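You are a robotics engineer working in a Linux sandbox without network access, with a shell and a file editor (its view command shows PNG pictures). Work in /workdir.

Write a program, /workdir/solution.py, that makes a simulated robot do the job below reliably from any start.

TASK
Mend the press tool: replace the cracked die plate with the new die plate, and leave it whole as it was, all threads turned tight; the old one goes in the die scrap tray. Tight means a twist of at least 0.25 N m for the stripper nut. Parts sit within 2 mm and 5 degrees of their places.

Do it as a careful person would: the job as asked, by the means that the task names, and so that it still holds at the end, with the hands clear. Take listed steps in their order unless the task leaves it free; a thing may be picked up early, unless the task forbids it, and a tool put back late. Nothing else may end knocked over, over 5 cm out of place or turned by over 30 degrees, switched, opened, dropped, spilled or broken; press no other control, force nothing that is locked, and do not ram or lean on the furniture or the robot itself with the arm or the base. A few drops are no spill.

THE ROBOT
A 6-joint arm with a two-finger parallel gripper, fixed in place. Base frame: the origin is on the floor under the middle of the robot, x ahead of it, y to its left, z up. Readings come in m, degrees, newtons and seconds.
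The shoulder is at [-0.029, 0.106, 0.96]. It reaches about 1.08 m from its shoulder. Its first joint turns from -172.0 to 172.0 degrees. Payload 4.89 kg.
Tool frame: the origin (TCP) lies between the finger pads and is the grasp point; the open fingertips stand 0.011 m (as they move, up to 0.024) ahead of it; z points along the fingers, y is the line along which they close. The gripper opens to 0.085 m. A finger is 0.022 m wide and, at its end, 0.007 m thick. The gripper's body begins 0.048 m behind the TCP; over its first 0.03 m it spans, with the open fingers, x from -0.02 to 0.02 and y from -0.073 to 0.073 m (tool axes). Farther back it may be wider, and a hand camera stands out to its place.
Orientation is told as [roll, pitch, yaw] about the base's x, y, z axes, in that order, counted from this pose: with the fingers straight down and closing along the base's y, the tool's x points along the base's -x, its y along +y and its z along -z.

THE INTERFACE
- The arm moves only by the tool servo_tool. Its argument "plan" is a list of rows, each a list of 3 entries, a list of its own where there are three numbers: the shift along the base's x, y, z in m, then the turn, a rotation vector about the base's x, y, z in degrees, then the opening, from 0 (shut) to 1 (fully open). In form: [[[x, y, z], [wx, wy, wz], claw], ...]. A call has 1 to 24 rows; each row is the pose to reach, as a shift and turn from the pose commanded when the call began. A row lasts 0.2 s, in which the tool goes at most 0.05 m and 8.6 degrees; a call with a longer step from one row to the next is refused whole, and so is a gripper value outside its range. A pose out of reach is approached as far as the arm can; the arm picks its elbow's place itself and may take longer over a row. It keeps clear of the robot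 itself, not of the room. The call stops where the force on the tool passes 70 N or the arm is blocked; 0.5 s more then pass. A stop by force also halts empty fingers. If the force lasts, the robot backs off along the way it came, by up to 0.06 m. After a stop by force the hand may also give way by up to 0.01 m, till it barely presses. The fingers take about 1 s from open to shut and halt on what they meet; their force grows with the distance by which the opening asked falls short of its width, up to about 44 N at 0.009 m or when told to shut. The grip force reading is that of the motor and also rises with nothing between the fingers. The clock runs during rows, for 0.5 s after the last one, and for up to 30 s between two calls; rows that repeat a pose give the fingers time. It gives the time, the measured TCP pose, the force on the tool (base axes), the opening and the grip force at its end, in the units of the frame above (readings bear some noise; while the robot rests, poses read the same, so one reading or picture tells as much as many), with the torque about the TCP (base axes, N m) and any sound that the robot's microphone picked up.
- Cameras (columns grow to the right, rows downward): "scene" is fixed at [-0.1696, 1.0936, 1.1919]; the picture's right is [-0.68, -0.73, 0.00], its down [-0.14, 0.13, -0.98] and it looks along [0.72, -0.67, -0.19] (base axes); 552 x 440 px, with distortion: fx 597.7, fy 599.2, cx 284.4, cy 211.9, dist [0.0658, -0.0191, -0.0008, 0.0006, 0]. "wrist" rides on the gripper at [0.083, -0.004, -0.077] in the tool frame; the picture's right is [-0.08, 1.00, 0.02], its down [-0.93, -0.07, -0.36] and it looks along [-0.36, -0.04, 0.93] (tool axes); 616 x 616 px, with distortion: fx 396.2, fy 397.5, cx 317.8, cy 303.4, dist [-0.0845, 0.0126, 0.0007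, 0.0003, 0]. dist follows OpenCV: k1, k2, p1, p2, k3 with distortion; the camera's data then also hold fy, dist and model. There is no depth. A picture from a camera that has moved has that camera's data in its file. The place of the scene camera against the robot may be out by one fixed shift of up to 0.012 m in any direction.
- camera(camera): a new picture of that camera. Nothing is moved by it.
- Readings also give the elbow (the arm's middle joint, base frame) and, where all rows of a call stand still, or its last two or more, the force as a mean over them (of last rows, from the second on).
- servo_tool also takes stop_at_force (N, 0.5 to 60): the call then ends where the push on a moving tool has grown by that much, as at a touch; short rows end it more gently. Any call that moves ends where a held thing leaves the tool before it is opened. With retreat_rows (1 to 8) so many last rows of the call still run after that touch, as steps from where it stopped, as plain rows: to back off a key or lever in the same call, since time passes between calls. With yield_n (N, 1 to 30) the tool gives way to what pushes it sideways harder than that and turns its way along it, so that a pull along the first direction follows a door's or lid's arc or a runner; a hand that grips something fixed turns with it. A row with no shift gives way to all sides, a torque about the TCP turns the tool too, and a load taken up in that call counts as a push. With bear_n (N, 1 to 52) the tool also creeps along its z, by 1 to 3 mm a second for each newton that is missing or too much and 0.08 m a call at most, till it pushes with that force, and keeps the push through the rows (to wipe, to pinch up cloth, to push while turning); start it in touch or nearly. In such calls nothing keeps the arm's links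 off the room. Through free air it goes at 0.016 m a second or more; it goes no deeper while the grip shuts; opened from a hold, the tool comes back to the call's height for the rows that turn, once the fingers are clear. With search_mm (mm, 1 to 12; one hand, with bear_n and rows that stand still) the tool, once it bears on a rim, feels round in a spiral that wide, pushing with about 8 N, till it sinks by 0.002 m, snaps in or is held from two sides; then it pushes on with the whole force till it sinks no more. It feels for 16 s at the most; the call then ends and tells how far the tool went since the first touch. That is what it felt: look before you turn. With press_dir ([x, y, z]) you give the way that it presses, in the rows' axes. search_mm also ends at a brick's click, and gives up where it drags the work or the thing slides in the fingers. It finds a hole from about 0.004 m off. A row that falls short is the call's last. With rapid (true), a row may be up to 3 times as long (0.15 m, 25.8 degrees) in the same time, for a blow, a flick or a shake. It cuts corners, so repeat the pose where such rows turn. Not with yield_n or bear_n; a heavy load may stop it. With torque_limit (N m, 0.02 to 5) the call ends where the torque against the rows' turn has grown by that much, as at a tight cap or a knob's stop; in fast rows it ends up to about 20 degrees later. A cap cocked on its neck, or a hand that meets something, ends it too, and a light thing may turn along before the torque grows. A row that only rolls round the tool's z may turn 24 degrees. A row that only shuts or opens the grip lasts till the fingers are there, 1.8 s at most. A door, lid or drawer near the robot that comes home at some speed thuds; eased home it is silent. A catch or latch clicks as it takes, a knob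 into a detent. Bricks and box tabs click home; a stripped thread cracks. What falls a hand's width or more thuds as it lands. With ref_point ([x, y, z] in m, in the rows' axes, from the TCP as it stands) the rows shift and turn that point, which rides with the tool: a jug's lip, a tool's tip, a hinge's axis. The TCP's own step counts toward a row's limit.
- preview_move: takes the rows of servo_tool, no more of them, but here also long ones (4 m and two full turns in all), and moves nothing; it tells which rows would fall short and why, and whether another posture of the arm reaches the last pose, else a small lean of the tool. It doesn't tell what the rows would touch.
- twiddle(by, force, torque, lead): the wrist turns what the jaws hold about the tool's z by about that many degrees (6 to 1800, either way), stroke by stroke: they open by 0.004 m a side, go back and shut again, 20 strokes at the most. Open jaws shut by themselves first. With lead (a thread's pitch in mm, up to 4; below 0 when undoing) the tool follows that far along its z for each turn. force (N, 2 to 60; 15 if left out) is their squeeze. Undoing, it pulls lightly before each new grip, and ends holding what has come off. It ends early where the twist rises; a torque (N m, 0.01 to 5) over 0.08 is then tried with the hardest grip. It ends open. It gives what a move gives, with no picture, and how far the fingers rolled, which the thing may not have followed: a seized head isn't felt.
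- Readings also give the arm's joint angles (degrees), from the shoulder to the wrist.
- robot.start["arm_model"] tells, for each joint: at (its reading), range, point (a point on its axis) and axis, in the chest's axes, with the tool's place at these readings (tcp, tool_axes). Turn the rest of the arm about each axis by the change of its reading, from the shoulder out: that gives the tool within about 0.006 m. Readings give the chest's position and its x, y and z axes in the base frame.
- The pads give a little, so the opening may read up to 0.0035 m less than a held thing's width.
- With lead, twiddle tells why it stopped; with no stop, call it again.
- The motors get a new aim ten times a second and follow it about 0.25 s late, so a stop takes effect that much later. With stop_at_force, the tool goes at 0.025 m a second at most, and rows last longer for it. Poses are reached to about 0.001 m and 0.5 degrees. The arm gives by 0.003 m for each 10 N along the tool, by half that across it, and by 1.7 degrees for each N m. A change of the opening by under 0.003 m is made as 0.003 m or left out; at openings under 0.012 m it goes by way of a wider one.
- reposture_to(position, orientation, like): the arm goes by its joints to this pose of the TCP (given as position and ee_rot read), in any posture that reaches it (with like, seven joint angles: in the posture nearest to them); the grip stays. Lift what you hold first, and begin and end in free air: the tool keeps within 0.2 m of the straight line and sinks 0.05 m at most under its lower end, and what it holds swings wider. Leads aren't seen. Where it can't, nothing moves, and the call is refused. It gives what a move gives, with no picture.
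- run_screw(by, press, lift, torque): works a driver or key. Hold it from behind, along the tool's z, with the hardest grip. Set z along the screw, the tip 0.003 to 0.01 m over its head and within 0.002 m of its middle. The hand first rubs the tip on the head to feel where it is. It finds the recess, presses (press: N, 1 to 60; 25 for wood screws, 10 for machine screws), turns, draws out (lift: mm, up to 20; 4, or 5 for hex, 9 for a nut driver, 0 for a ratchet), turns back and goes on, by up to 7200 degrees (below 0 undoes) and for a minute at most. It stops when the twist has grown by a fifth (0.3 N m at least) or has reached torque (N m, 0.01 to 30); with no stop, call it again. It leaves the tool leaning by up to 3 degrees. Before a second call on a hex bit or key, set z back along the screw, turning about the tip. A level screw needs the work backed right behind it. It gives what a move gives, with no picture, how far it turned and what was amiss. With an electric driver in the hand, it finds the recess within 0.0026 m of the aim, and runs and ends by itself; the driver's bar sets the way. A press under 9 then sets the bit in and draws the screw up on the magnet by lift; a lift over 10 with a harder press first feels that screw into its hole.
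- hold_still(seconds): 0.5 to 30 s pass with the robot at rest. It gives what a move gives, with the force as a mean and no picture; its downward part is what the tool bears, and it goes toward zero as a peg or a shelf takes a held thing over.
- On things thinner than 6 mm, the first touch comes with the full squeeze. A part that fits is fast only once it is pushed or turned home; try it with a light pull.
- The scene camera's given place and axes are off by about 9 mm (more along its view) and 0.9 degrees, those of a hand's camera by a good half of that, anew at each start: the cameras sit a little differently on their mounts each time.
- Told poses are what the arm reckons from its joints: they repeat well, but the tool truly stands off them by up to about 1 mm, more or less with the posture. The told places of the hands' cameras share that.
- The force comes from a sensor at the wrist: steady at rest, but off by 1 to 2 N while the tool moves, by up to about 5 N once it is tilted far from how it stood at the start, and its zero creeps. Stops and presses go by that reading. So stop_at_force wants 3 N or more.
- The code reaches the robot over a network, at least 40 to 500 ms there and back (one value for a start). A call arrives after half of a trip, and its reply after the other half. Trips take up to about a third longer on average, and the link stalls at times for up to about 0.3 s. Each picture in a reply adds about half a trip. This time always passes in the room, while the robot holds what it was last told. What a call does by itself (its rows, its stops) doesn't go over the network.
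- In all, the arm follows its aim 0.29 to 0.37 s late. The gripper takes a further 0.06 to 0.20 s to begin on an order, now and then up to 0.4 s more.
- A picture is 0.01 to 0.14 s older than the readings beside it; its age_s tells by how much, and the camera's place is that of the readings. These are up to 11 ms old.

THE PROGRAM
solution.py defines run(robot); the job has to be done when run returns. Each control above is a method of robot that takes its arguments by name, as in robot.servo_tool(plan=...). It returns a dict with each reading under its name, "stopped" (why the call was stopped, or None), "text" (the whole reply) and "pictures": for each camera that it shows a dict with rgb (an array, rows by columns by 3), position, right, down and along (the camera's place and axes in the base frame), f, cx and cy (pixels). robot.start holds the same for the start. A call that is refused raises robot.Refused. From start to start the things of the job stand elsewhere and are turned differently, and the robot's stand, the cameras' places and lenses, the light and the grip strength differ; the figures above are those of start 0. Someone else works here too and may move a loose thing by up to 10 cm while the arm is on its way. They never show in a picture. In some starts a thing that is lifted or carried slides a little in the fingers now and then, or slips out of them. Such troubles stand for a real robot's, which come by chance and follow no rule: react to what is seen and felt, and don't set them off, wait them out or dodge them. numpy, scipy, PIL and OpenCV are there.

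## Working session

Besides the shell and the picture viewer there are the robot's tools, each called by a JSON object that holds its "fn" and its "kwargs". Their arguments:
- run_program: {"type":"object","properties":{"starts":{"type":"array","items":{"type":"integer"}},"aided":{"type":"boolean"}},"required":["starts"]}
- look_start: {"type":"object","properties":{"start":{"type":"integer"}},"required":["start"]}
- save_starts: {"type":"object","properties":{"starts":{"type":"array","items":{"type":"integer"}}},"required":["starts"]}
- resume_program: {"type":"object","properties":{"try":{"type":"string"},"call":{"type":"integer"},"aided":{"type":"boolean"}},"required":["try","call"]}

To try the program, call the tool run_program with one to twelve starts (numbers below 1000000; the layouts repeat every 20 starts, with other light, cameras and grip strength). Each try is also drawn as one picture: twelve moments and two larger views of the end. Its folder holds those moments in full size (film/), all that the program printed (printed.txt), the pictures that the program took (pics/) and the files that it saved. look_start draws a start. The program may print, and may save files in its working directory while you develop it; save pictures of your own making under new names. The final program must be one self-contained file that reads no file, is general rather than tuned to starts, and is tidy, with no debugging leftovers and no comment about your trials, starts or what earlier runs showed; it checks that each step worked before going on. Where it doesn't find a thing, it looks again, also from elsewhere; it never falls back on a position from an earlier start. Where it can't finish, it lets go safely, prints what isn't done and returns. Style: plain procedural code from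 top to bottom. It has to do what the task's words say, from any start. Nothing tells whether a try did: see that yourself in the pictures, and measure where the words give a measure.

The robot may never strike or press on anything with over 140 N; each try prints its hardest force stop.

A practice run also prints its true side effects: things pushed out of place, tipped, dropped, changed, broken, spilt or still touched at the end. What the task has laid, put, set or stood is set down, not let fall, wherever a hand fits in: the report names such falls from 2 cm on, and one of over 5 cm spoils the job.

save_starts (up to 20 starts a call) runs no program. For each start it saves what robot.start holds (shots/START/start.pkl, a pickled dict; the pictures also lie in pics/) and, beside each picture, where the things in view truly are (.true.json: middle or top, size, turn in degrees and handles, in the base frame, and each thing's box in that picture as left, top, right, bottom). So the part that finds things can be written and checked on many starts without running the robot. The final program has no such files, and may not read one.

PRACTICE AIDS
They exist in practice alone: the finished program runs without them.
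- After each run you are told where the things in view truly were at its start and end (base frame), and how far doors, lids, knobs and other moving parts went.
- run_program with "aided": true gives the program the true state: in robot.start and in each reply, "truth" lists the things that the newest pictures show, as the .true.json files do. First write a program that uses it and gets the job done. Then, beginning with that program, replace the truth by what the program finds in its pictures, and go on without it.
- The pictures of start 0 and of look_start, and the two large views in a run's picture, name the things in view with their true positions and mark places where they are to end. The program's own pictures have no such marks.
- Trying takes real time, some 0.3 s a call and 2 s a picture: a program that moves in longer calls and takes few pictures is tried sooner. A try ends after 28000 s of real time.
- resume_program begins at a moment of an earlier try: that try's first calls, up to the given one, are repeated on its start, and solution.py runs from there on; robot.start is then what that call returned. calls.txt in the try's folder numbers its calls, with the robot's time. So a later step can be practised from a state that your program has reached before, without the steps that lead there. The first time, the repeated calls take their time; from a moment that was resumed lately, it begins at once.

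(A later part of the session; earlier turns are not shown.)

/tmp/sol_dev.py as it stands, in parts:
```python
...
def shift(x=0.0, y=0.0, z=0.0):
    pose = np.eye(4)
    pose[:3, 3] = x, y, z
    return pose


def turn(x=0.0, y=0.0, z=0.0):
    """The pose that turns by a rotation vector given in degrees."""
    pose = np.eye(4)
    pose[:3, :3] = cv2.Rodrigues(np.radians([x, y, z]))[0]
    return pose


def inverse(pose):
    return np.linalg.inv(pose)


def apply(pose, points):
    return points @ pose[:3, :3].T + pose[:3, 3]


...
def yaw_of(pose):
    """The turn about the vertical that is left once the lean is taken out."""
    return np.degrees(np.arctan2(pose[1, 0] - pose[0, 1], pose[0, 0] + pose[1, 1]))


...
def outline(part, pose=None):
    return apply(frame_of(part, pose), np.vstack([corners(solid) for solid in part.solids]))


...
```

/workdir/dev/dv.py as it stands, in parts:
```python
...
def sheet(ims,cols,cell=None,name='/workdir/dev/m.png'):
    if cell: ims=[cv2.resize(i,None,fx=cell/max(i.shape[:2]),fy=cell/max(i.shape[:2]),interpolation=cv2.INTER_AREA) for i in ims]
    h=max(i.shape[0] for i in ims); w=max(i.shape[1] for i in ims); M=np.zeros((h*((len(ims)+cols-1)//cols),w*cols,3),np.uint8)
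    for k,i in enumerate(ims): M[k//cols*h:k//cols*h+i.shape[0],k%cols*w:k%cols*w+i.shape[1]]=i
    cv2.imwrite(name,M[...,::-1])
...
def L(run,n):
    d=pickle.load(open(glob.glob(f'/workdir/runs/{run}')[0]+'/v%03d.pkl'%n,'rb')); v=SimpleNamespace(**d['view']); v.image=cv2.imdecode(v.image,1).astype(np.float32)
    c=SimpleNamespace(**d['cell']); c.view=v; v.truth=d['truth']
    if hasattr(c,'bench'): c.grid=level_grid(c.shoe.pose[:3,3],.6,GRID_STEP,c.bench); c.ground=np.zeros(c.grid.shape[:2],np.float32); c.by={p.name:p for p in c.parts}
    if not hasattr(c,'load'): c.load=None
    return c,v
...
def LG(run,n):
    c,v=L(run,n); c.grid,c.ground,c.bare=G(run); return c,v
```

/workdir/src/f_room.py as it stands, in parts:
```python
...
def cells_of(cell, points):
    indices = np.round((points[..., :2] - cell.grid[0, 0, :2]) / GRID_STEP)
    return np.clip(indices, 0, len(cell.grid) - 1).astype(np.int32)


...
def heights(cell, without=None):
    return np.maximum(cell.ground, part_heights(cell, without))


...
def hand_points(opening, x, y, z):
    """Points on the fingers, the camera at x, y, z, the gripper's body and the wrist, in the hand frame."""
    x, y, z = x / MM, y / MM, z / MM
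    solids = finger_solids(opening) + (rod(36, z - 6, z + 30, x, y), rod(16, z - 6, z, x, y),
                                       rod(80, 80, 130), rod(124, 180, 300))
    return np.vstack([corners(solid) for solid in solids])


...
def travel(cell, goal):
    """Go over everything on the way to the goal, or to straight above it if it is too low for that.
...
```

{"fn": "run_program", "kwargs": {"starts": [106,107,108,109,110,111,112,113,114,115,116,117], "aided": true}}

```text
start 106: the program ran to its end; ended at 1626 s after 509 calls; force stops 0; side effects: none; picture: runs/029_start106/film.png
truly, at the start (base frame, m): new die plate middle [0.545, 0.368, 0.753], turned 98.0 degrees; strip guide plate middle [0.646, 0.43, 0.788], turned -75.0 degrees; stripper plate middle [0.646, 0.43, 0.797], turned -75.0 degrees; stop collar middle [0.625, 0.511, 0.797], turned -75.0 degrees; stop collar middle [0.667, 0.35, 0.797], turned -75.0 degrees; punch bolster middle [0.646, 0.43, 0.838], turned -75.0 degrees; stripper nut middle [0.638, 0.462, 0.812], turned -75.0 degrees; stripper nut middle [0.655, 0.398, 0.812], turned -75.0 degrees; cracked die plate middle [0.646, 0.43, 0.776], turned -75.0 degrees; die scrap tray top [0.677, 0.137, 0.749], turned 108.0 degrees; die scrap tray middle [0.677, 0.137, 0.763], turned 108.0 degrees; die shoe middle [0.646, 0.43, 0.797], turned -75.0 degrees
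truly, at the end (base frame, m): new die plate middle [0.646, 0.43, 0.776], turned 104.0 degrees; strip guide plate middle [0.646, 0.43, 0.788], turned -75.0 degrees; stripper plate middle [0.646, 0.43, 0.797], turned -76.0 degrees; stop collar middle [0.625, 0.511, 0.797], turned -76.0 degrees; stop collar middle [0.667, 0.35, 0.797], turned -76.0 degrees; punch bolster middle [0.647, 0.43, 0.838], turned -76.0 degrees; stripper nut middle [0.638, 0.462, 0.812], turned -70.0 degrees; stripper nut middle [0.655, 0.398, 0.812], turned -67.0 degrees; cracked die plate middle [0.677, 0.136, 0.757], turned -72.0 degrees; die scrap tray top [0.676, 0.137, 0.749], turned 108.0 degrees; die scrap tray middle [0.676, 0.137, 0.763], turned 108.0 degrees; die shoe middle [0.646, 0.43, 0.797], turned -76.0 degrees; leaflet middle [0.97, 0.455, 0.869], turned -88.0 degrees
The cracked die plate: it slipped out of the fingers.
The stripper plate: it slipped out of the fingers.
The cracked die plate: it slipped out of the fingers.
The press tool is mended and the cracked die plate is in the scrap tray.

start 107: the program ran to its end; ended at 2430 s after 810 calls; force stops 0; side effects: none; picture: runs/029_start107/film.png
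truly, at the start (base frame, m): new die plate middle [0.608, -0.255, 0.741], turned -78.0 degrees; strip guide plate middle [0.787, 0.109, 0.776], turned -102.0 degrees; stripper plate middle [0.787, 0.109, 0.785], turned -102.0 degrees; stop collar middle [0.804, 0.189, 0.785], turned -102.0 degrees; stop collar middle [0.77, 0.03, 0.785], turned -102.0 degrees; punch bolster middle [0.787, 0.109, 0.825], turned -102.0 degrees; stripper nut middle [0.794, 0.141, 0.8], turned -102.0 degrees; stripper nut middle [0.78, 0.078, 0.8], turned -102.0 degrees; cracked die plate middle [0.787, 0.109, 0.764], turned -102.0 degrees; die scrap tray top [0.835, -0.193, 0.738], turned -65.0 degrees
truly, at the end (base frame, m): new die plate middle [0.793, 0.106, 0.764], turned -103.0 degrees; strip guide plate middle [0.793, 0.105, 0.776], turned -104.0 degrees; stripper plate middle [0.793, 0.105, 0.785], turned -104.0 degrees; stop collar middle [0.812, 0.185, 0.785], turned -103.0 degrees; stop collar middle [0.774, 0.026, 0.785], turned -104.0 degrees; punch bolster middle [0.794, 0.105, 0.825], turned -104.0 degrees; stripper nut middle [0.801, 0.137, 0.799], turned 2.0 degrees; stripper nut middle [0.786, 0.074, 0.799], turned -132.0 degrees; cracked die plate middle [0.836, -0.194, 0.746], turned -64.0 degrees; die scrap tray top [0.836, -0.193, 0.738], turned -65.0 degrees; die scrap tray middle [0.836, -0.193, 0.753], turned -65.0 degrees; die shoe middle [0.794, 0.105, 0.785], turned -104.0 degrees; leaflet middle [1.027, 0.142, 0.868], turned -103.0 degrees
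The punch bolster: it slipped out of the fingers.
The new die plate: it slipped out of the fingers.
The new die plate: it slipped out of the fingers.
The new die plate: it slipped out of the fingers.
The new die plate: it slipped out of the fingers.
The new die plate: it slipped out of the fingers.
The left nut: it slipped out of the fingers.
The right nut: it slipped out of the fingers.
The press tool is mended and the cracked die plate is in the scrap tray.

start 108: the program ran to its end; ended at 2132 s after 667 calls; force stops 0; side effects: none; picture: runs/029_start108/film.png
truly, at the start (base frame, m): new die plate middle [0.574, 0.295, 0.745], turned -92.0 degrees; strip guide plate middle [0.67, 0.455, 0.776], turned -103.0 degrees; stripper plate middle [0.67, 0.455, 0.785], turned -103.0 degrees; stop collar middle [0.687, 0.527, 0.785], turned -103.0 degrees; stop collar middle [0.654, 0.383, 0.785], turned -103.0 degrees; punch bolster middle [0.67, 0.455, 0.821], turned -103.0 degrees; stripper nut middle [0.677, 0.484, 0.798], turned -103.0 degrees; stripper nut middle [0.664, 0.426, 0.798], turned -103.0 degrees; cracked die plate middle [0.67, 0.455, 0.766], turned -103.0 degrees; die scrap tray top [0.602, 0.053, 0.743], turned 74.0 degrees; die scrap tray middle [0.602, 0.053, 0.757], turned 74.0 degrees
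truly, at the end (base frame, m): new die plate middle [0.67, 0.455, 0.766], turned -103.0 degrees; strip guide plate middle [0.67, 0.455, 0.776], turned -103.0 degrees; stripper plate middle [0.67, 0.455, 0.785], turned -103.0 degrees; stop collar middle [0.686, 0.527, 0.785], turned -103.0 degrees; stop collar middle [0.654, 0.382, 0.785], turned -104.0 degrees; punch bolster middle [0.67, 0.455, 0.821], turned -103.0 degrees; stripper nut middle [0.677, 0.484, 0.798], turned 9.0 degrees; stripper nut middle [0.663, 0.426, 0.798], turned -48.0 degrees; cracked die plate middle [0.602, 0.054, 0.749], turned -106.0 degrees; die scrap tray top [0.602, 0.053, 0.743], turned 74.0 degrees; die scrap tray middle [0.602, 0.053, 0.757], turned 74.0 degrees; die shoe middle [0.67, 0.455, 0.785], turned -103.0 degrees
The punch bolster: it slipped out of the fingers.
The right nut: it slipped out of the fingers.
The right nut: it slipped out of the fingers.
The stripper plate: it slipped out of the fingers.
The stripper plate: it slipped out of the fingers.
The cracked die plate: it slipped out of the fingers.
The press tool is mended and the cracked die plate is in the scrap tray.

start 109: the program ran to its end; ended at 2379 s after 679 calls; force stops 0; side effects: none; picture: runs/029_start109/film.png
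truly, at the start (base frame, m): new die plate middle [0.448, 0.388, 0.741], turned 137.0 degrees; strip guide plate middle [0.54, 0.57, 0.774], turned -70.0 degrees; stripper plate middle [0.54, 0.57, 0.784], turned -70.0 degrees; stop collar middle [0.513, 0.645, 0.784], turned -70.0 degrees; stop collar middle [0.567, 0.495, 0.784], turned -70.0 degrees; punch bolster middle [0.54, 0.57, 0.823], turned -70.0 degrees; stripper nut middle [0.529, 0.6, 0.798], turned -70.0 degrees; stripper nut middle [0.551, 0.54, 0.798], turned -70.0 degrees; cracked die plate middle [0.54, 0.57, 0.763], turned -70.0 degrees; die scrap tray top [0.637, 0.317, 0.737], turned -62.0 degrees
truly, at the end (base frame, m): new die plate middle [0.54, 0.57, 0.763], turned 110.0 degrees; strip guide plate middle [0.54, 0.57, 0.774], turned -70.0 degrees; stripper plate middle [0.54, 0.57, 0.784], turned -70.0 degrees; stop collar middle [0.512, 0.645, 0.784], turned -70.0 degrees; stop collar middle [0.567, 0.494, 0.784], turned -70.0 degrees; punch bolster middle [0.54, 0.57, 0.823], turned -70.0 degrees; stripper nut middle [0.529, 0.6, 0.798], turned -43.0 degrees; stripper nut middle [0.551, 0.54, 0.798], turned 73.0 degrees; cracked die plate middle [0.637, 0.318, 0.745], turned -62.0 degrees; die scrap tray top [0.637, 0.317, 0.737], turned -62.0 degrees; die scrap tray middle [0.637, 0.317, 0.751], turned -62.0 degrees; die shoe middle [0.54, 0.57, 0.784], turned -70.0 degrees; leaflet middle [0.719, 0.678, 0.864], turned -83.0 degrees
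The punch bolster: it slipped out of the fingers.
The right nut: it slipped out of the fingers.
The right nut: it slipped out of the fingers.
The right nut: it slipped out of the fingers.
The right nut: the fingers did not shut on it.
The cracked die plate: it slipped out of the fingers.
The new die plate: it slipped out of the fingers.
The press tool is mended and the cracked die plate is in the scrap tray.

start 110: the program ran to its end; ended at 2789 s after 902 calls; force stops 0; side effects: none; picture: runs/029_start110/film.png
truly, at the start (base frame, m): new die plate middle [0.677, 0.037, 0.755], turned -65.0 degrees; strip guide plate middle [0.792, 0.258, 0.786], turned -112.0 degrees; stripper plate middle [0.792, 0.258, 0.794], turned -112.0 degrees; stop collar middle [0.819, 0.326, 0.794], turned -112.0 degrees; stop collar middle [0.766, 0.19, 0.794], turned -112.0 degrees; punch bolster middle [0.792, 0.258, 0.83], turned -112.0 degrees; stripper nut middle [0.803, 0.285, 0.807], turned -112.0 degrees; stripper nut middle [0.782, 0.231, 0.807], turned -112.0 degrees; cracked die plate middle [0.792, 0.258, 0.776], turned -112.0 degrees; die scrap tray top [0.841, -0.077, 0.752], turned -117.0 degrees
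truly, at the end (base frame, m): new die plate middle [0.792, 0.259, 0.776], turned -111.0 degrees; strip guide plate middle [0.792, 0.259, 0.786], turned -111.0 degrees; stripper plate middle [0.792, 0.259, 0.794], turned -111.0 degrees; stop collar middle [0.818, 0.327, 0.794], turned -111.0 degrees; stop collar middle [0.766, 0.191, 0.794], turned -109.0 degrees; punch bolster middle [0.792, 0.259, 0.83], turned -111.0 degrees; stripper nut middle [0.803, 0.286, 0.807], turned 15.0 degrees; stripper nut middle [0.782, 0.232, 0.807], turned -96.0 degrees; cracked die plate middle [0.84, -0.077, 0.759], turned -117.0 degrees; die scrap tray top [0.841, -0.077, 0.752], turned -117.0 degrees; die scrap tray middle [0.841, -0.077, 0.765], turned -117.0 degrees; die shoe middle [0.792, 0.259, 0.794], turned -111.0 degrees; leaflet middle [1.049, 0.292, 0.882], turned -91.0 degrees
The right nut: it slipped out of the fingers.
The right nut: the fingers did not shut on it.
The right nut: it slipped out of the fingers.
The right nut: it slipped out of the fingers.
The stripper plate: it slipped out of the fingers.
The new die plate: it slipped out of the fingers.
The press tool is mended and the cracked die plate is in the scrap tray.

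start 111: the program ran to its end; ended at 1806 s after 585 calls; force stops 0; side effects: none; picture: runs/029_start111/film.png
truly, at the start (base frame, m): new die plate middle [0.523, 0.167, 0.745], turned 155.0 degrees; strip guide plate middle [0.576, 0.557, 0.779], turned -82.0 degrees; stripper plate middle [0.576, 0.557, 0.788], turned -82.0 degrees; stop collar middle [0.565, 0.636, 0.788], turned -82.0 degrees; stop collar middle [0.587, 0.479, 0.788], turned -82.0 degrees; punch bolster middle [0.576, 0.557, 0.826], turned -82.0 degrees; stripper nut middle [0.571, 0.588, 0.802], turned -82.0 degrees; stripper nut middle [0.58, 0.526, 0.802], turned -82.0 degrees; cracked die plate middle [0.576, 0.557, 0.768], turned -82.0 degrees; die scrap tray top [0.699, 0.338, 0.742], turned -66.0 degrees
truly, at the end (base frame, m): new die plate middle [0.576, 0.558, 0.768], turned 98.0 degrees; strip guide plate middle [0.576, 0.558, 0.779], turned -82.0 degrees; stripper plate middle [0.576, 0.558, 0.788], turned -82.0 degrees; stop collar middle [0.565, 0.636, 0.788], turned -82.0 degrees; stop collar middle [0.587, 0.479, 0.788], turned -82.0 degrees; punch bolster middle [0.576, 0.558, 0.826], turned -82.0 degrees; stripper nut middle [0.572, 0.589, 0.802], turned 20.0 degrees; stripper nut middle [0.58, 0.527, 0.802], turned -22.0 degrees; cracked die plate middle [0.699, 0.338, 0.749], turned -65.0 degrees; die scrap tray top [0.7, 0.338, 0.742], turned -66.0 degrees; die scrap tray middle [0.7, 0.338, 0.756], turned -66.0 degrees; die shoe middle [0.576, 0.558, 0.788], turned -82.0 degrees; leaflet middle [0.921, 0.58, 0.863], turned -84.0 degrees
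The guide plate: it slipped out of the fingers.
The new die plate: it slipped out of the fingers.
The new die plate: it slipped out of the fingers.
The new die plate: it slipped out of the fingers.
The press tool is mended and the cracked die plate is in the scrap tray.

start 112: the program ran to its end; ended at 2079 s after 692 calls; force stops 0; side effects: none; picture: runs/029_start112/film.png
truly, at the start (base frame, m): new die plate middle [0.569, 0.249, 0.743], turned -147.0 degrees; strip guide plate middle [0.753, 0.285, 0.776], turned -93.0 degrees; stripper plate middle [0.753, 0.285, 0.784], turned -93.0 degrees; stop collar middle [0.756, 0.361, 0.784], turned -93.0 degrees; stop collar middle [0.75, 0.209, 0.784], turned -93.0 degrees; punch bolster middle [0.753, 0.285, 0.821], turned -93.0 degrees; stripper nut middle [0.754, 0.315, 0.798], turned -92.0 degrees; stripper nut middle [0.752, 0.255, 0.798], turned -92.0 degrees; cracked die plate middle [0.753, 0.285, 0.765], turned -93.0 degrees; die scrap tray top [0.699, 0.044, 0.741], turned -115.0 degrees
truly, at the end (base frame, m): new die plate middle [0.748, 0.285, 0.765], turned -104.0 degrees; strip guide plate middle [0.748, 0.285, 0.776], turned -104.0 degrees; stripper plate middle [0.748, 0.285, 0.784], turned -104.0 degrees; stop collar middle [0.767, 0.359, 0.784], turned -104.0 degrees; stop collar middle [0.73, 0.212, 0.784], turned -104.0 degrees; punch bolster middle [0.748, 0.286, 0.821], turned -104.0 degrees; stripper nut middle [0.756, 0.315, 0.798], turned -70.0 degrees; stripper nut middle [0.741, 0.256, 0.798], turned -67.0 degrees; cracked die plate middle [0.7, 0.043, 0.748], turned -114.0 degrees; die scrap tray top [0.7, 0.044, 0.741], turned -115.0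 degrees; die scrap tray middle [0.7, 0.044, 0.755], turned -115.0 degrees; die shoe middle [0.748, 0.285, 0.784], turned -104.0 degrees
The stripper plate: it slipped out of the fingers.
The stripper plate: it slipped out of the fingers.
The cracked die plate: it slipped out of the fingers.
The guide plate: it slipped out of the fingers.
The guide plate: it slipped out of the fingers.
The guide plate: it slipped out of the fingers.
The guide plate: it slipped out of the fingers.
The press tool is mended and the cracked die plate is in the scrap tray.

start 113: the program ran to its end; ended at 2299 s after 701 calls; force stops 0; side effects: none; picture: runs/029_start113/film.png
truly, at the start (base frame, m): new die plate middle [0.632, 0.087, 0.753], turned 172.0 degrees; strip guide plate middle [0.746, 0.374, 0.785], turned -104.0 degrees; stripper plate middle [0.746, 0.374, 0.794], turned -104.0 degrees; stop collar middle [0.764, 0.449, 0.794], turned -104.0 degrees; stop collar middle [0.728, 0.3, 0.794], turned -104.0 degrees; punch bolster middle [0.746, 0.374, 0.832], turned -104.0 degrees; stripper nut middle [0.753, 0.404, 0.808], turned -104.0 degrees; stripper nut middle [0.739, 0.345, 0.808], turned -104.0 degrees; cracked die plate middle [0.746, 0.374, 0.775], turned -104.0 degrees; die scrap tray top [0.778, 0.055, 0.75], turned -91.0 degrees
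truly, at the end (base frame, m): new die plate middle [0.743, 0.371, 0.775], turned -105.0 degrees; strip guide plate middle [0.743, 0.371, 0.785], turned -105.0 degrees; stripper plate middle [0.743, 0.371, 0.794], turned -105.0 degrees; stop collar middle [0.763, 0.445, 0.794], turned -105.0 degrees; stop collar middle [0.723, 0.297, 0.794], turned -105.0 degrees; punch bolster middle [0.743, 0.371, 0.832], turned -105.0 degrees; stripper nut middle [0.751, 0.4, 0.808], turned -144.0 degrees; stripper nut middle [0.735, 0.342, 0.808], turned 60.0 degrees; cracked die plate middle [0.776, 0.025, 0.757], turned -94.0 degrees; die scrap tray top [0.776, 0.027, 0.75], turned -95.0 degrees; die scrap tray middle [0.776, 0.027, 0.763], turned -95.0 degrees; die shoe middle [0.743, 0.371, 0.794], turned -105.0 degrees; leaflet middle [1.027, 0.328, 0.878], turned -90.0 degrees
The punch bolster: it slipped out of the fingers.
The cracked die plate: it slipped out of the fingers.
The left nut: it slipped out of the fingers.
The right nut: it slipped out of the fingers.
The right nut: it slipped out of the fingers.
The punch bolster: it slipped out of the fingers.
The press tool is mended and the cracked die plate is in the scrap tray.

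start 114: the program ran to its end; ended at 1933 s after 631 calls; force stops 0; side effects: none; picture: runs/029_start114/film.png
truly, at the start (base frame, m): new die plate middle [0.543, -0.02, 0.751], turned -7.0 degrees; strip guide plate middle [0.767, 0.192, 0.786], turned -108.0 degrees; stripper plate middle [0.767, 0.192, 0.795], turned -108.0 degrees; stop collar middle [0.792, 0.269, 0.795], turned -108.0 degrees; stop collar middle [0.741, 0.115, 0.795], turned -108.0 degrees; punch bolster middle [0.767, 0.192, 0.835], turned -108.0 degrees; stripper nut middle [0.777, 0.222, 0.81], turned -108.0 degrees; stripper nut middle [0.757, 0.161, 0.81], turned -108.0 degrees; cracked die plate middle [0.767, 0.192, 0.774], turned -108.0 degrees; die scrap tray top [0.716, -0.084, 0.748], turned -87.0 degrees
truly, at the end (base frame, m): new die plate middle [0.764, 0.19, 0.774], turned 71.0 degrees; strip guide plate middle [0.764, 0.19, 0.786], turned -109.0 degrees; stripper plate middle [0.764, 0.19, 0.795], turned -109.0 degrees; stop collar middle [0.79, 0.267, 0.795], turned -109.0 degrees; stop collar middle [0.738, 0.113, 0.795], turned -109.0 degrees; punch bolster middle [0.764, 0.19, 0.835], turned -109.0 degrees; stripper nut middle [0.774, 0.221, 0.81], turned -70.0 degrees; stripper nut middle [0.754, 0.159, 0.81], turned 154.0 degrees; cracked die plate middle [0.715, -0.084, 0.755], turned -87.0 degrees; die scrap tray top [0.716, -0.084, 0.748], turned -87.0 degrees; die scrap tray middle [0.716, -0.084, 0.761], turned -87.0 degrees; die shoe middle [0.764, 0.19, 0.795], turned -109.0 degrees; leaflet middle [1.048, 0.181, 0.884], turned -89.0 degrees
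The stripper plate: it slipped out of the fingers.
The right nut: it slipped out of the fingers.
The right nut: it slipped out of the fingers.
The right nut: it slipped out of the fingers.
The cracked die plate: it slipped out of the fingers.
The press tool is mended and the cracked die plate is in the scrap tray.

start 115: the program ran to its end; ended at 2274 s after 722 calls; force stops 0; side effects: none; picture: runs/029_start115/film.png
truly, at the start (base frame, m): new die plate middle [0.683, 0.281, 0.738], turned -40.0 degrees; strip guide plate middle [0.804, 0.446, 0.773], turned -78.0 degrees; stripper plate middle [0.804, 0.446, 0.782], turned -78.0 degrees; stop collar middle [0.787, 0.527, 0.782], turned -78.0 degrees; stop collar middle [0.821, 0.365, 0.782], turned -78.0 degrees; punch bolster middle [0.804, 0.446, 0.823], turned -78.0 degrees; stripper nut middle [0.797, 0.478, 0.797], turned -78.0 degrees; stripper nut middle [0.811, 0.414, 0.797], turned -78.0 degrees; cracked die plate middle [0.804, 0.446, 0.761], turned -78.0 degrees; die scrap tray top [0.845, 0.149, 0.734], turned -84.0 degrees
truly, at the end (base frame, m): new die plate middle [0.805, 0.457, 0.761], turned -77.0 degrees; strip guide plate middle [0.805, 0.457, 0.773], turned -77.0 degrees; stripper plate middle [0.805, 0.457, 0.782], turned -77.0 degrees; stop collar middle [0.786, 0.538, 0.782], turned -77.0 degrees; stop collar middle [0.824, 0.377, 0.782], turned -77.0 degrees; punch bolster middle [0.804, 0.457, 0.823], turned -77.0 degrees; stripper nut middle [0.797, 0.489, 0.797], turned -130.0 degrees; stripper nut middle [0.812, 0.425, 0.797], turned -132.0 degrees; cracked die plate middle [0.846, 0.15, 0.741], turned -84.0 degrees; die scrap tray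 top [0.846, 0.15, 0.734], turned -84.0 degrees; die scrap tray middle [0.846, 0.15, 0.747], turned -84.0 degrees; die shoe middle [0.805, 0.457, 0.782], turned -77.0 degrees; leaflet middle [1.061, 0.486, 0.87], turned -86.0 degrees
The cracked die plate: it slipped out of the fingers.
The cracked die plate: it slipped out of the fingers.
The cracked die plate: it slipped out of the fingers.
The guide plate: it slipped out of the fingers.
The guide plate: it slipped out of the fingers.
The cracked die plate: it slipped out of the fingers.
The press tool is mended and the cracked die plate is in the scrap tray.

start 116: the program ran to its end; ended at 1933 s after 570 calls; force stops 0; side effects: none; picture: runs/029_start116/film.png
truly, at the start (base frame, m): new die plate middle [0.624, -0.004, 0.752], turned 121.0 degrees; strip guide plate middle [0.772, 0.141, 0.785], turned -102.0 degrees; stripper plate middle [0.772, 0.141, 0.794], turned -102.0 degrees; stop collar middle [0.788, 0.218, 0.794], turned -102.0 degrees; stop collar middle [0.756, 0.064, 0.794], turned -102.0 degrees; punch bolster middle [0.772, 0.141, 0.833], turned -102.0 degrees; stripper nut middle [0.778, 0.172, 0.808], turned -102.0 degrees; stripper nut middle [0.766, 0.111, 0.808], turned -102.0 degrees; cracked die plate middle [0.772, 0.141, 0.774], turned -102.0 degrees; die scrap tray top [0.824, -0.117, 0.749], turned -118.0 degrees
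truly, at the end (base frame, m): new die plate middle [0.772, 0.141, 0.774], turned 78.0 degrees; strip guide plate middle [0.772, 0.141, 0.785], turned -102.0 degrees; stripper plate middle [0.772, 0.141, 0.794], turned -103.0 degrees; stop collar middle [0.788, 0.218, 0.794], turned -102.0 degrees; stop collar middle [0.756, 0.064, 0.794], turned -102.0 degrees; punch bolster middle [0.772, 0.141, 0.833], turned -102.0 degrees; stripper nut middle [0.778, 0.172, 0.808], turned -94.0 degrees; stripper nut middle [0.765, 0.111, 0.808], turned -101.0 degrees; cracked die plate middle [0.828, -0.115, 0.756], turned -118.0 degrees; die scrap tray top [0.825, -0.118, 0.749], turned -118.0 degrees; die scrap tray middle [0.825, -0.118, 0.764], turned -118.0 degrees; die shoe middle [0.772, 0.141, 0.794], turned -102.0 degrees; leaflet middle [1.026, 0.168, 0.87], turned -115.0 degrees
The new die plate: it does not go down onto its seat.
The guide plate: it slipped out of the fingers.
The stripper plate: it slipped out of the fingers.
The press tool is mended and the cracked die plate is in the scrap tray.

start 117: the program ran to its end; ended at 1883 s after 580 calls; force stops 0; side effects: none; picture: runs/029_start117/film.png
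truly, at the start (base frame, m): new die plate middle [0.671, 0.046, 0.748], turned 178.0 degrees; strip guide plate middle [0.78, 0.444, 0.779], turned -98.0 degrees; stripper plate middle [0.78, 0.444, 0.787], turned -98.0 degrees; stop collar middle [0.79, 0.515, 0.787], turned -98.0 degrees; stop collar middle [0.769, 0.373, 0.787], turned -98.0 degrees; punch bolster middle [0.78, 0.444, 0.822], turned -98.0 degrees; stripper nut middle [0.784, 0.472, 0.8], turned -98.0 degrees; stripper nut middle [0.776, 0.415, 0.8], turned -98.0 degrees; cracked die plate middle [0.78, 0.444, 0.769], turned -98.0 degrees; die scrap tray top [0.627, 0.357, 0.746], turned 90.0 degrees; die scrap tray middle [0.627, 0.357, 0.759], turned 90.0 degrees; die shoe middle [0.78, 0.444, 0.787], turned -98.0 degrees
truly, at the end (base frame, m): new die plate middle [0.78, 0.445, 0.769], turned -98.0 degrees; strip guide plate middle [0.781, 0.445, 0.779], turned -98.0 degrees; stripper plate middle [0.78, 0.445, 0.787], turned -98.0 degrees; stop collar middle [0.79, 0.516, 0.787], turned -101.0 degrees; stop collar middle [0.77, 0.373, 0.787], turned -105.0 degrees; punch bolster middle [0.781, 0.445, 0.822], turned -98.0 degrees; stripper nut middle [0.785, 0.473, 0.8], turned 53.0 degrees; stripper nut middle [0.776, 0.417, 0.8], turned -2.0 degrees; cracked die plate middle [0.627, 0.356, 0.752], turned -90.0 degrees; die scrap tray top [0.627, 0.356, 0.746], turned 90.0 degrees; die scrap tray middle [0.627, 0.356, 0.759], turned 90.0 degrees; die shoe middle [0.78, 0.445, 0.787], turned -98.0 degrees
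The cracked die plate: it slipped out of the fingers.
The new die plate: the fingers did not shut on it.
The guide plate: it slipped out of the fingers.
The guide plate: it slipped out of the fingers.
The press tool is mended and the cracked die plate is in the scrap tray.
```

```bash
cd /workdir && rm -rf src_v4 && cp -r src src_v4 && cat > dev/sh.py <<'E'
# where the shoe / tray moved, and the end state
import pickle,glob,sys,numpy as np
for run in sorted(glob.glob('/workdir/runs/'+sys.argv[1]+'*')):
    last={};out=[];end={}
    for f in sorted(glob.glob(run+'/v*.pkl')):
        d=pickle.load(open(f,'rb')); k=0
        for t in d['truth']:
            if 'centre' not in t: continue
            n=t['name']
            if n in('die shoe','die scrap tray','leaflet'):
                p=np.r_[np.array(t['centre'][:2])*1000,t['yaw']]
                if n in last and (np.abs(p-last[n])>[2.5,2.5,2.5]).any(): out.append('%s %s t%d %s'%(n[4:9],f[-8:-4],d['cell']['reading']['time'],np.round(p-last[n]).astype(int).tolist()))
                last[n]=p
            if 'nut' in n: k+=1; n+=str(k)
            end[n]=t['tilt']
    print(run[-8:],out,{n:v for n,v in end.items() if v>1})
E
python dev/sh.py 029; grep -h twists runs/029*/log.txt | cut -d' ' -f3- | tr -s ' ' | cut -c1-150
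```

```text
start106 [] {}
start107 ['shoe v012 t101 [8, -1, 0]'] {}
start108 [] {}
start109 [] {}
start110 [] {}
start111 [] {}
start112 ['shoe v133 t1750 [-6, 1, -12]'] {}
start113 ['scrap v012 t113 [-2, -28, -4]'] {}
start114 [] {}
start115 ['shoe v083 t1269 [2, 12, 1]'] {}
start116 ['let v012 t104 [17, -11, 5]', 'let v103 t1864 [1, 3, 0]'] {}
start117 [] {}
[0. 0.2 0.26 0.27 0.28 0.35 0.41]
[0. 0.26 0.28 0.33 0.41]
[ 0. 0.15 0.25 -0.01 0.37 0.13 0.32 0.38]
[0. 0.32 0.13 0.21 0.19 0.31 0.31 0.56]
[0. 0.32 0.36 0.39]
[0. 0.22 0.21 0.2 0.21 0.23 0.28 0.34 0.34 0.3 0.27 0.25 0.24 0.31 0.36]
[0. 0.2 0.28 0.2 0.34 0.44]
[0. 0.2 0.23 0.23 0.33 0.38]
[0. 0.26 0.26 0.21 0.13 0.3 0.2 0.37 0.39]
[0. 0.31 0.35 0.3 0.37 0.38]
[0. 0.17 0.25 0.2 0.27 0.43]
[0. 0.3 0.19 0.32 0.23 0.44 0.29]
[0. 0.15 0.14 0.18 0.2 0.31 0.27 0.26 0.31 0.17 0.24 0.23 0.25 0.32 0.36 0.33]
[0. 0.21 0.36 0.34]
[0. 0.22 0.36 0.41]
[ 0. 0.1 -0.1 0.26 0.1 0.15 0.41 -0.19 0.46 0.03 0.49 0.19 0.27 0.59]
[ 0. 0.05 -0.08 0.25 0.15 0.46 0.41]
[0. 0.19 0.47 0.36]
[0. 0.26 0.41 0.26 0.34 0.37]
[0. 0.34 0.32 0.46]
[0. 0.17 0.33 0.33 0.26 0.23 0.23 0.2 0.15 0.23 0.3 0.39 0.36]
[0. 0.26 0.18 0.32 0.32 0.24 0.3 0.21 0.21 0.17 0.16 0.22 0.33 0.41]
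[0. 0.13 0.21 0.15 0.34 0.2 0.17 0.36 0.4 ]
[0. 0.2 0.32 0.28 0.26 0.44]
```

```bash
cd /workdir && tl(){ awk -F'[][|]' -v a=$2 -v b=$3 '$3>=a && $3<=b' runs/$1/log.txt | sed -E 's/stopped in row ([0-9]+): the force on the tool changed.*/STOP\1/' | cut -c1-210; echo; }; tl 029_start112 1570 1752; tl 029_start115 1215 1270;  tl 029_start116 60 106; grep -B14 MISHAP runs/029_start116/log.txt | head -15 | sed -E 's/stopped in row ([0-9]+): the force on the tool changed.*/STOP\1/' | cut -c1-210
```

```text
[577|1603]   * twiddle {'by': 1800, 'force': 30, 'torque': 0.15, 'lead': 1.25} [0.7558, 0.3162, 0.8242] [-0.2, -0.5, -141.1] F [0.5, -1.4, -1.0] M [0.23, 0.13, 0.0] o 0.034   880.0 
[578|1603] nut on stud 130 0.817 [-0.17 -0.84  3.36] [0.31 0.08 0.48]
[579|1667]   * twiddle {'by': 1800, 'force': 30, 'torque': 0.15, 'lead': 1.25} [0.7552, 0.3167, 0.8212] [0.0, -0.3, -141.2] F [0.6, -1.0, -1.2] M [0.15, 0.12, 0.03] o 0.034   900.0 
[580|1667] nut on stud 131 0.798 [ 0.04 -0.52  0.14] [-0.15 -0.06  0.73]
[581|1725]   * twiddle {'by': 1800, 'force': 30, 'torque': 0.15, 'lead': 1.25} [0.7561, 0.3166, 0.8197] [0.2, 0.6, 32.4] F [0.5, -1.1, -0.9] M [0.19, 0.12, 0.03] o 0.034 the twist at the wrist rose to the torqu
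[582|1725] nut on stud 132 0.824 [-0.82 -0.69 -0.26] [0.22 0.15 0.06]
[599|1741] twists [0.   0.15 0.14 0.18 0.2  0.31 0.27 0.26 0.31 0.17 0.24 0.23 0.25 0.32 0.36 0.33]
[604|1750] follow v133 die shoe False 0.186 [754.65 287.4  736.5 ] y-92.3 t0.0 (0.0s)

[415|1219]   * servo_tool {'bear_n': 10, 'search_mm': 3} [0.8035, 0.4498, 0.7764] [-0.2, -0.6, -77.5] F [-6.2, -5.8, 3.5] M [0.4, -0.03, -0.18] o 0.057    [0.0001, 0.0035, -0.0003]
[416|1220]   * servo_tool {'stop_at_force': 8} [0.804, 0.4503, 0.7764] [-0.2, -0.6, -77.5] F [-1.3, -3.4, -2.9] M [0.11, -0.01, 0.02] o 0.057 STOP2
[417|1237]   * servo_tool {'bear_n': 10, 'search_mm': 3} [0.8043, 0.4536, 0.7762] [-0.2, -0.6, -76.5] F [-1.2, -2.2, 0.5] M [-0.39, -0.01, 0.13] o 0.057    [0.0003, 0.0033, -0.0003]
[418|1238]   * servo_tool {'stop_at_force': 8} [0.8043, 0.454, 0.7762] [-0.3, -0.6, -76.5] F [0.1, 0.0, -4.3] M [0.01, -0.04, -0.02] o 0.057 STOP2
[419|1255]   * servo_tool {'bear_n': 10, 'search_mm': 3} [0.8046, 0.4577, 0.7758] [-0.3, -0.8, -76.2] F [-5.7, -4.2, 4.4] M [-0.03, -0.18, -0.17] o 0.057    [0.0001, 0.0039, -0.0003]
[420|1256]   * servo_tool {'stop_at_force': 8} [0.8047, 0.4579, 0.7758] [-0.3, -0.9, -76.5] F [-0.4, 0.4, -3.7] M [-0.07, -0.09, 0.01] o 0.057 STOP2
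[426|1269] follow v83 die shoe False 0.114 [803.01 446.1  730.2 ] y-77.5 t0.0 (0.1s)

[25|66] near 8 new die plate 0.904 0.921 [623.94  -4.29 751.82] 0.0
[25|66] search v6 new die plate (False, 1) True 0.886 [623.94  -4.29 744.8 ] y121.4 t0.0 (2.4s)
[27|75] follow v9 scrap tray True 0.815 [ 825.98 -115.67  744.8 ] y62.3 t0.0 (0.1s)
[29|80] follow v10 die shoe True 0.911 [771.37 140.82 744.8 ] y-101.5 t0.0 (0.1s)
[29|80] follow v10 punch bolster True 0.968 [771.55 140.96 821.04] y-101.5 t0.0 (0.1s)
[29|80] best_grip punch bolster [771.55 140.96 840.27] y78.5 t0.0 hold [ -0.    -0.   -19.23] y-180.0 t0.0 0.046 False (0.1s)
[35|92] align [-0.75  0.34 -0.17] [-0.43 -0.12 -0.18] (0.0s)
[37|94] gripped punch bolster 0.851 [-0.09 -0.01 -0.  ]
[38|96] pick punch bolster 0.046 46.4 (0.1s)
[41|104] hold punch bolster 0.996 True [ 0.08 -0.   -0.06] [ 0.   -0.37 -0.  ]

[265|872] best_grip new die plate [624.01  -4.48 766.21] y-58.8 t0.0 hold [ -0.    -0.   -21.41] y-180.0 t0.0 0.054 False (0.1s)
[271|884] align [-0.21  0.18 -0.41] [ 0.12  0.19 -0.03] (0.0s)
[273|886] gripped new die plate 0.787 [-0.25  0.01  0.  ]
[274|888] pick new die plate 0.054 47.1 (0.1s)
[276|893] hold new die plate 0.925 True [-0.03  0.   -0.03] [-0.    0.22  0.  ]
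[276|893] follow v50 die shoe True 0.839 [771.66 140.97 744.8 ] y-101.5 t0.0 (0.0s)
[280|903]   * servo_tool {'stop_at_force': 8} [0.7718, 0.1413, 0.7925] [0.0, -0.1, -101.5] F [0.1, 1.2, -4.2] M [-0.08, -0.21, -0.04] o 0.054 STOP23
[280|903] lower new die plate 4.19 goal [771.66 140.97 766.87] y78.5 t0.0 (0.0s)
[281|909]   * servo_tool {'bear_n': 10, 'search_mm': 3} [0.7718, 0.1414, 0.7925] [0.0, -0.2, -101.3] F [-0.9, 0.5, -1.6] M [-0.09, -0.26, -0.02] o 0.054 stopped in row 3: it sank and bears again, or is held fro
[282|911]   * servo_tool {'stop_at_force': 8} [0.7718, 0.1414, 0.7925] [0.0, -0.2, -101.3] F [-0.6, 1.2, -2.5] M [-0.17, -0.2, 0.0] o 0.054 STOP4
[283|928]   * servo_tool {'bear_n': 10, 'search_mm': 3} [0.7719, 0.1418, 0.7923] [0.0, -2.2, -102.7] F [11.7, 4.4, -6.4] M [-0.12, -0.12, 0.74] o 0.054    [0.0, 0.0004, -0.0002]
[284|930]   * servo_tool {'stop_at_force': 8} [0.7717, 0.1418, 0.7923] [0.1, -2.0, -102.8] F [-0.2, 0.6, -4.6] M [-0.02, -0.19, -0.01] o 0.054 STOP4
[285|938]   * servo_tool {'bear_n': 10, 'search_mm': 3} [0.7722, 0.1418, 0.7919] [-0.3, -2.4, -101.9] F [-0.8, 0.1, -1.6] M [-0.23, -0.25, 0.01] o 0.054 stopped in row 3: it sank and bears again, or is held fro
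[286|940]   * servo_tool {'stop_at_force': 8} [0.7722, 0.1418, 0.7919] [-0.3, -2.4, -101.8] F [-0.7, 1.3, -2.2] M [-0.2, -0.24, 0.01] o 0.054 STOP4
[286|940] MISHAP new die plate it does not go down onto its seat
```

```bash
cd /workdir && tl(){ awk -F'[][|]' -v a=$2 -v b=$3 '$3>=a && $3<=b' runs/$1/log.txt | sed -E 's/stopped in row ([0-9]+): the force on the tool changed.*/STOP\1/' | cut -c1-210; echo; }; tl 029_start115 1150 1215; tl 029_start115 1269 1330;  tl 029_start116 941 1030; cat dev/tr.py; python dev/tr.py 029_start116 49 53 new; python dev/tr.py 029_start115 80 84 new; python dev/tr.py 029_start112 131 134 nut shoe;  python dev/tr.py 029_start116 1 13 leaflet
```

```text
[388|1152]   * servo_tool {'stop_at_force': 5} [0.7643, -0.0153, 0.75] [0.1, 0.1, 42.3] F [-0.6, 0.5, -4.6] M [-0.02, -0.03, 0.0] o 0.057 STOP12
[388|1152] lower cracked die plate -1.008 goal [764.01 -16.39 730.2 ] y-137.5 t0.0 (0.0s)
[393|1159] follow v78 cracked die plate True 0.981 [763.98 -16.51 730.2 ] y-137.3 t0.0 (0.0s)
[393|1159] bring =========== done cracked die plate aside (83.7s)
[396|1167] follow v79 die shoe True 0.849 [802.93 446.01 730.2 ] y-77.5 t0.0 (0.1s)
[399|1174] follow v80 new die plate True 0.978 [682.51 281.73 730.2 ] y140.0 t0.0 (0.0s)
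[399|1174] best_grip new die plate [682.51 281.73 750.99] y-40.0 t0.0 hold [ -0.    -0.   -20.79] y-180.0 t0.0 0.057 False (0.1s)
[405|1184] align [-0.01 -0.43 -0.39] [-0.06 -0.08 -0.28] (0.0s)
[407|1186] gripped new die plate 0.737 [-0.55 -0.3  -0.  ]
[408|1188] pick new die plate 0.057 38.3 (0.1s)
[410|1192] hold new die plate 0.917 True [-0.07  0.    0.06] [-0.    0.57 -0.  ]
[410|1192] follow v82 die shoe True 0.882 [803.01 446.1  730.2 ] y-77.5 t0.0 (0.0s)
[414|1201]   * servo_tool {'stop_at_force': 8} [0.8032, 0.4463, 0.777] [-0.1, -0.2, -77.6] F [0.1, 2.6, -3.7] M [0.11, 0.0, -0.03] o 0.057 STOP4
[414|1201] lower new die plate 2.808 goal [803.01 446.1  753.45] y102.5 t0.0 (0.0s)

[426|1269] follow v83 die shoe False 0.114 [803.01 446.1  730.2 ] y-77.5 t0.0 (0.1s)
[428|1272] near 84 die shoe 0.889 0.886 [804.47 457.18 741.83] 0.0
[428|1272] search v83 die shoe (False, 1) True 0.891 [804.47 457.18 730.2 ] y-76.7 t0.0 (0.6s)
[428|1272] follow v84 new die plate True 0.945 [804.69 457.62 753.45] y103.3 t0.0 (0.0s)
[428|1272] bring =========== done new die plate press (1.9s)
[430|1275] follow v85 die shoe True 0.889 [804.58 457.34 730.2 ] y-76.7 t0.0 (0.1s)
[433|1283] follow v86 guide plate True 0.984 [681.05  89.53 730.2 ] y-78.1 t0.0 (0.0s)
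[433|1283] best_grip guide plate [684.13  74.85 751.89] y-78.1 t0.0 hold [-15.     0.   -21.69] y0.0 t0.0 0.053 False (0.1s)
[439|1294] align [ 0.07 -0.95 -0.79] [ 0.31 -0.04 -0.26] (0.0s)
[441|1296] gripped guide plate 0.864 [-1.18 -0.4  -0.  ]
[442|1297] pick guide plate 0.053 38.7 (0.1s)
[443|1299]   * servo_tool {} [0.6869, 0.1173, 0.7797] [0.1, 0.0, -78.0] F [0.0, 0.1, 0.2] M [0.02, 0.02, -0.03] o 0.011 stopped in row 5: the held thing left the tool; the commanded pose is now the measured one
[443|1299] MISHAP guide plate it slipped out of the fingers
[448|1307] follow v88 guide plate False 0.059 [683.18 133.05 758.01] y-77.6 t0.1 (0.0s)
[450|1321] near 89 guide plate 0.98 0.972 [681.63  88.7  734.43] 0.0
[450|1321] search v88 guide plate (True, 1) True 0.99 [681.63  88.7  730.2 ] y-78.9 t0.0 (21.1s)

[289|948] hold new die plate 0.855 False [ 0.96  0.12 -4.85] [0.18 2.08 0.45]
[290|950]   * servo_tool {} [0.6384, 0.019, 0.7864] [0.1, -2.1, -102.0] F [-1.2, 0.4, 0.4] M [-0.07, -0.2, 0.0] o 0.038 stopped in row 2: the held thing left the tool; the commanded pose is now the measured one
[295|959] follow v52 new die plate False 0.243 [638.23  17.35 760.15] y78.5 t0.3 (0.0s)
[297|972] near 53 new die plate 0.884 0.878 [635.79  17.43 751.82] 0.0
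[297|972] search v52 new die plate (True, 1) True 0.891 [635.79  17.43 744.8 ] y80.5 t0.0 (19.0s)
[300|990] follow v54 die shoe True 0.848 [771.58 140.97 744.8 ] y-101.5 t0.0 (0.1s)
[303|998] follow v55 cracked die plate True 0.932 [ 665.8  -124.53  744.8 ] y-101.3 t0.0 (0.0s)
[306|1007] follow v56 guide plate True 0.924 [611.42 204.97 744.8 ] y-100.8 t0.0 (0.0s)
[308|1013] follow v57 left nut True 0.975 [614.   104.88 744.8 ] y138.5 t0.0 (0.0s)
[310|1018] follow v58 die shoe True 0.841 [771.44 140.83 744.8 ] y-101.5 t0.0 (0.1s)
[313|1027] follow v59 new die plate True 0.91 [636.    17.59 744.8 ] y80.2 t0.0 (0.0s)
[313|1027] best_grip new die plate [636.    17.59 766.21] y-99.8 t0.0 hold [ -0.    -0.   -21.41] y-180.0 t0.0 0.054 False (0.1s)

import pickle,sys,numpy as np
np.set_printoptions(precision=1,suppress=True,linewidth=200)
run=sys.argv[1]; names=sys.argv[4:] or ['nut','stripper plate']
for n in range(int(sys.argv[2]),int(sys.argv[3])+1):
    d=pickle.load(open(f'/workdir/runs/{run}/v%03d.pkl'%n,'rb')); h=d['view']['hand']
    print(n,'H',h[:3,3]*1000,round(np.degrees(np.arctan2(h[1,0],h[0,0]))),' | '.join('%s %s y%.0f t%.1f'%(t['name'][-9:],np.array(t['centre'])*1000,t['yaw'],t.get('tilt',-1)) for t in d['truth'] if any(k in t['name'] for k in names) and 'centre' in t))
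49 H [623.8  -4.1 765.8] -59 die plate [624.  -4. 752.] y121 t0.0
50 H [771.8 141.  842.6] -101 die plate [772. 141. 829.] y78 t0.0
51 H [637.7  16.5 786. ] -101 die plate [638.  17. 768.] y79 t2.0
52 H [638.   17.4 964.6] -101 die plate [636.  18. 752.] y80 t0.0
53 H [595.6  16.1 914.7] -100 die plate [636.  18. 752.] y80 t0.0
80 H [682.9 281.4 900.5] -40 die plate [683. 281. 738.] y-40 t0.0
81 H [682.5 281.4 750.6] -40 die plate [683. 281. 738.] y-40 t0.0
82 H [803.6 446.1 830.3] -78 die plate [803. 446. 817.] y-77 t0.0
83 H [802.9 445.1 920.1] 103 die plate [805. 458. 761.] y-77 t0.0
84 H [770.3 436.1 920.5] 103 die plate [805. 458. 761.] y-77 t0.0
131 H [755.6 317.1 821.1] -141 ipper nut [756. 317. 800.] y143 t0.0 | ipper nut [650. 383. 745.] y-104 t0.0 | die shoe [755. 286. 784.] y-92 t0.0
132 H [755.8 316.5 820. ] 32 ipper nut [756. 316. 798.] y-44 t0.0 | ipper nut [650. 383. 745.] y-104 t0.0 | die shoe [755. 286. 784.] y-92 t0.0
133 H [755.7 287.6 926.1] 88 ipper nut [756. 316. 798.] y-71 t0.0 | ipper nut [650. 383. 745.] y-104 t0.0 | die shoe [749. 287. 784.] y-104 t0.0
134 H [711.9 272.2 927. ] 76 ipper nut [756. 316. 798.] y-71 t0.0 | ipper nut [650. 383. 745.] y-104 t0.0 | die shoe [749. 287. 784.] y-104 t0.0
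1 H [ 701.7  140.1 1090.1] 12 leaflet [1008.  176.  870.] y-120 t0.0
2 H [738.1 147.4 993.1] -12 leaflet [1008.  176.  870.] y-120 t0.0
3 H [776.6 139.7 923.9] 79 leaflet [1008.  176.  870.] y-120 t0.0
4 H [778.  139.3 913.5] -12 leaflet [1008.  176.  870.] y-120 t0.0
5 H [777.3 139.4 913.6] -102 leaflet [1008.  176.  870.] y-120 t0.0
6 H [ 606.9  -92.7 1084.5] -10 
7 H [ 784.4 -111.2  971.8] 62 leaflet [1008.  176.  870.] y-120 t0.0
8 H [584.2  -4.  914.5] -58 
9 H [ 825.9 -115.4  944.2] 62 leaflet [1008.  176.  870.] y-120 t0.0
10 H [771.4 140.7 935.3] 78 leaflet [1008.  176.  870.] y-120 t0.0
11 H [771.4 141.  840.2] 78 leaflet [1008.  176.  870.] y-120 t0.0
12 H [ 825.6 -115.8  810.7] -28 leaflet [1025.  165.  870.] y-115 t0.0
13 H [ 826.  -115.8  965.2] -28 leaflet [1025.  165.  870.] y-115 t0.0
```

```bash
cd /workdir && cat > dev/t31.py <<'E'
exec(open('/workdir/dev/dv.py').read())
c,v=LG('029_start116',11); c2,v2=L('029_start116',12)
lf=[t for t in v.truth if t['name']=='leaflet'][0]; print(lf)
LP=shift(*lf['centre'][:2],c.bench)@turn(z=lf['yaw']); W,D,H=lf['size']
c.reading['position'][2]+=.028
got=[]
def move(cell,goals,*a,**k): got.extend(goals)
travel(c,v2.hand)
for p in got:
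    o=[]
    for pts in (hand_points(c.reading["opening"], *c.told_mount[:3, 3]), outline(c.load,c.load.hold)):
        q=apply(inverse(LP)@p,pts)
        dx=np.maximum(abs(q[:,0])-W/2,0); s=np.clip(((q[:,1]+D/2)*D+q[:,2]*H)/(D*D+H*H),0,1)
        d=np.sqrt(dx**2+(q[:,1]+D/2-s*D)**2+(q[:,2]-s*H)**2); o+=[round(d.min()*1000),np.round(q[d.argmin()]*1000)]
    print(np.round(p[:3,3]*1000),round(yaw_of(p)),*o)
h=heights(c); im=np.ascontiguousarray(cv2.applyColorMap(np.clip(h*900+30*(h>0),0,255).astype(np.uint8),cv2.COLORMAP_TURBO)[...,::-1])
cv2.polylines(im,[cells_of(c,apply(LP,np.array([[-W,-D,0],[W,-D,0],[W,D,0],[-W,D,0]])/2))[:,::-1].copy()],True,(255,255,255))
cv2.polylines(im,[cells_of(c,np.array([p[:3,3] for p in got]))[:,::-1].copy()],False,(255,255,0))
sheet([im[::-1,::-1],L('029_start116',7)[1].image.astype(np.uint8)],2)
E
python dev/t31.py
```

```text
{'name': 'leaflet', 'centre': [1.008, 0.176, 0.87], 'size': [0.396, 0.182, 0.25], 'yaw': -120.0, 'tilt': 0, 'foot_top_z': [0.745, 0.995]}
[771. 141. 875.] 78 116 [ 148. -155.  109.] 110 [ 219. -140.  116.]
[771. 141. 875.] 78 116 [ 148. -155.  109.] 110 [ 219. -140.  116.]
[777. 125. 875.] 78 105 [ 160. -142.  109.] 103 [ 225. -129.  116.]
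[782. 108. 877.] 78 95 [ 172. -129.  111.] 96 [ 225. -120.  117.]
[788.  92. 877.] 78 85 [ 183. -116.  111.] 89 [ 219. -113.  117.]
[793.  75. 877.] 78 75 [ 195. -103.  111.] 81 [ 195. -129.   86.]
[799.  59. 877.] 78 65 [206. -90. 111.] 71 [ 206. -116.   86.]
[804.  42. 877.] 78 57 [214. -78. 111.] 63 [ 214. -104.   86.]
[807.  30. 875.] 74 51 [210. -73. 108.] 59 [224. -95.  84.]
[808.  21. 882.] 67 51 [208. -37. 159.] 60 [205. -76. 122.]
[809.  11. 890.] 60 54 [223. -29. 168.] 57 [197. -67. 130.]
[811.   1. 890.] 53 58 [238. -21. 168.] 44 [166. -51. 130.]
[812.  -9. 890.] 47 66 [253. -14. 168.] 32 [178. -36. 130.]
[813. -18. 884.] 40 73 [265. -42. 118.] 16 [192. -21. 124.]
[814. -28. 872.] 33 78 [253. -82. 105.] 1 [199.  -9. 112.]
[816. -38. 853.] 26 71 [255. -79.  86.] 1 [195. -22.  93.]
[817. -48. 835.] 20 67 [261. -70.  69.] 14 [208. -14.  90.]
[818. -57. 835.] 13 65 [248. -67. 105.] 32 [221.   1.  90.]
[819. -67. 811.] 6 54 [244. -62.  89.] 59 [242.   6.  66.]
[821. -77. 811.] -1 55 [250. -49.  89.] 76 [262.   9.  66.]
[822. -87. 811.] -8 59 [257. -36.  89.] 92 [280.   9.  66.]
[823. -96. 811.] -14 66 [264. -22.  89.] 106 [297.   2.  66.]
[ 824. -106.  811.] -21 76 [273.  -9.  89.] 117 [312. -13.  66.]
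[ 826. -116.  811.] -28 84 [282.   4. 140.] 124 [322. -34.  66.]
[ 826. -116.  811.] -28 84 [282.   4. 140.] 124 [322. -34.  66.]
[ 826. -116.  811.] -28 84 [282.   4. 140.] 124 [322. -34.  66.]
```

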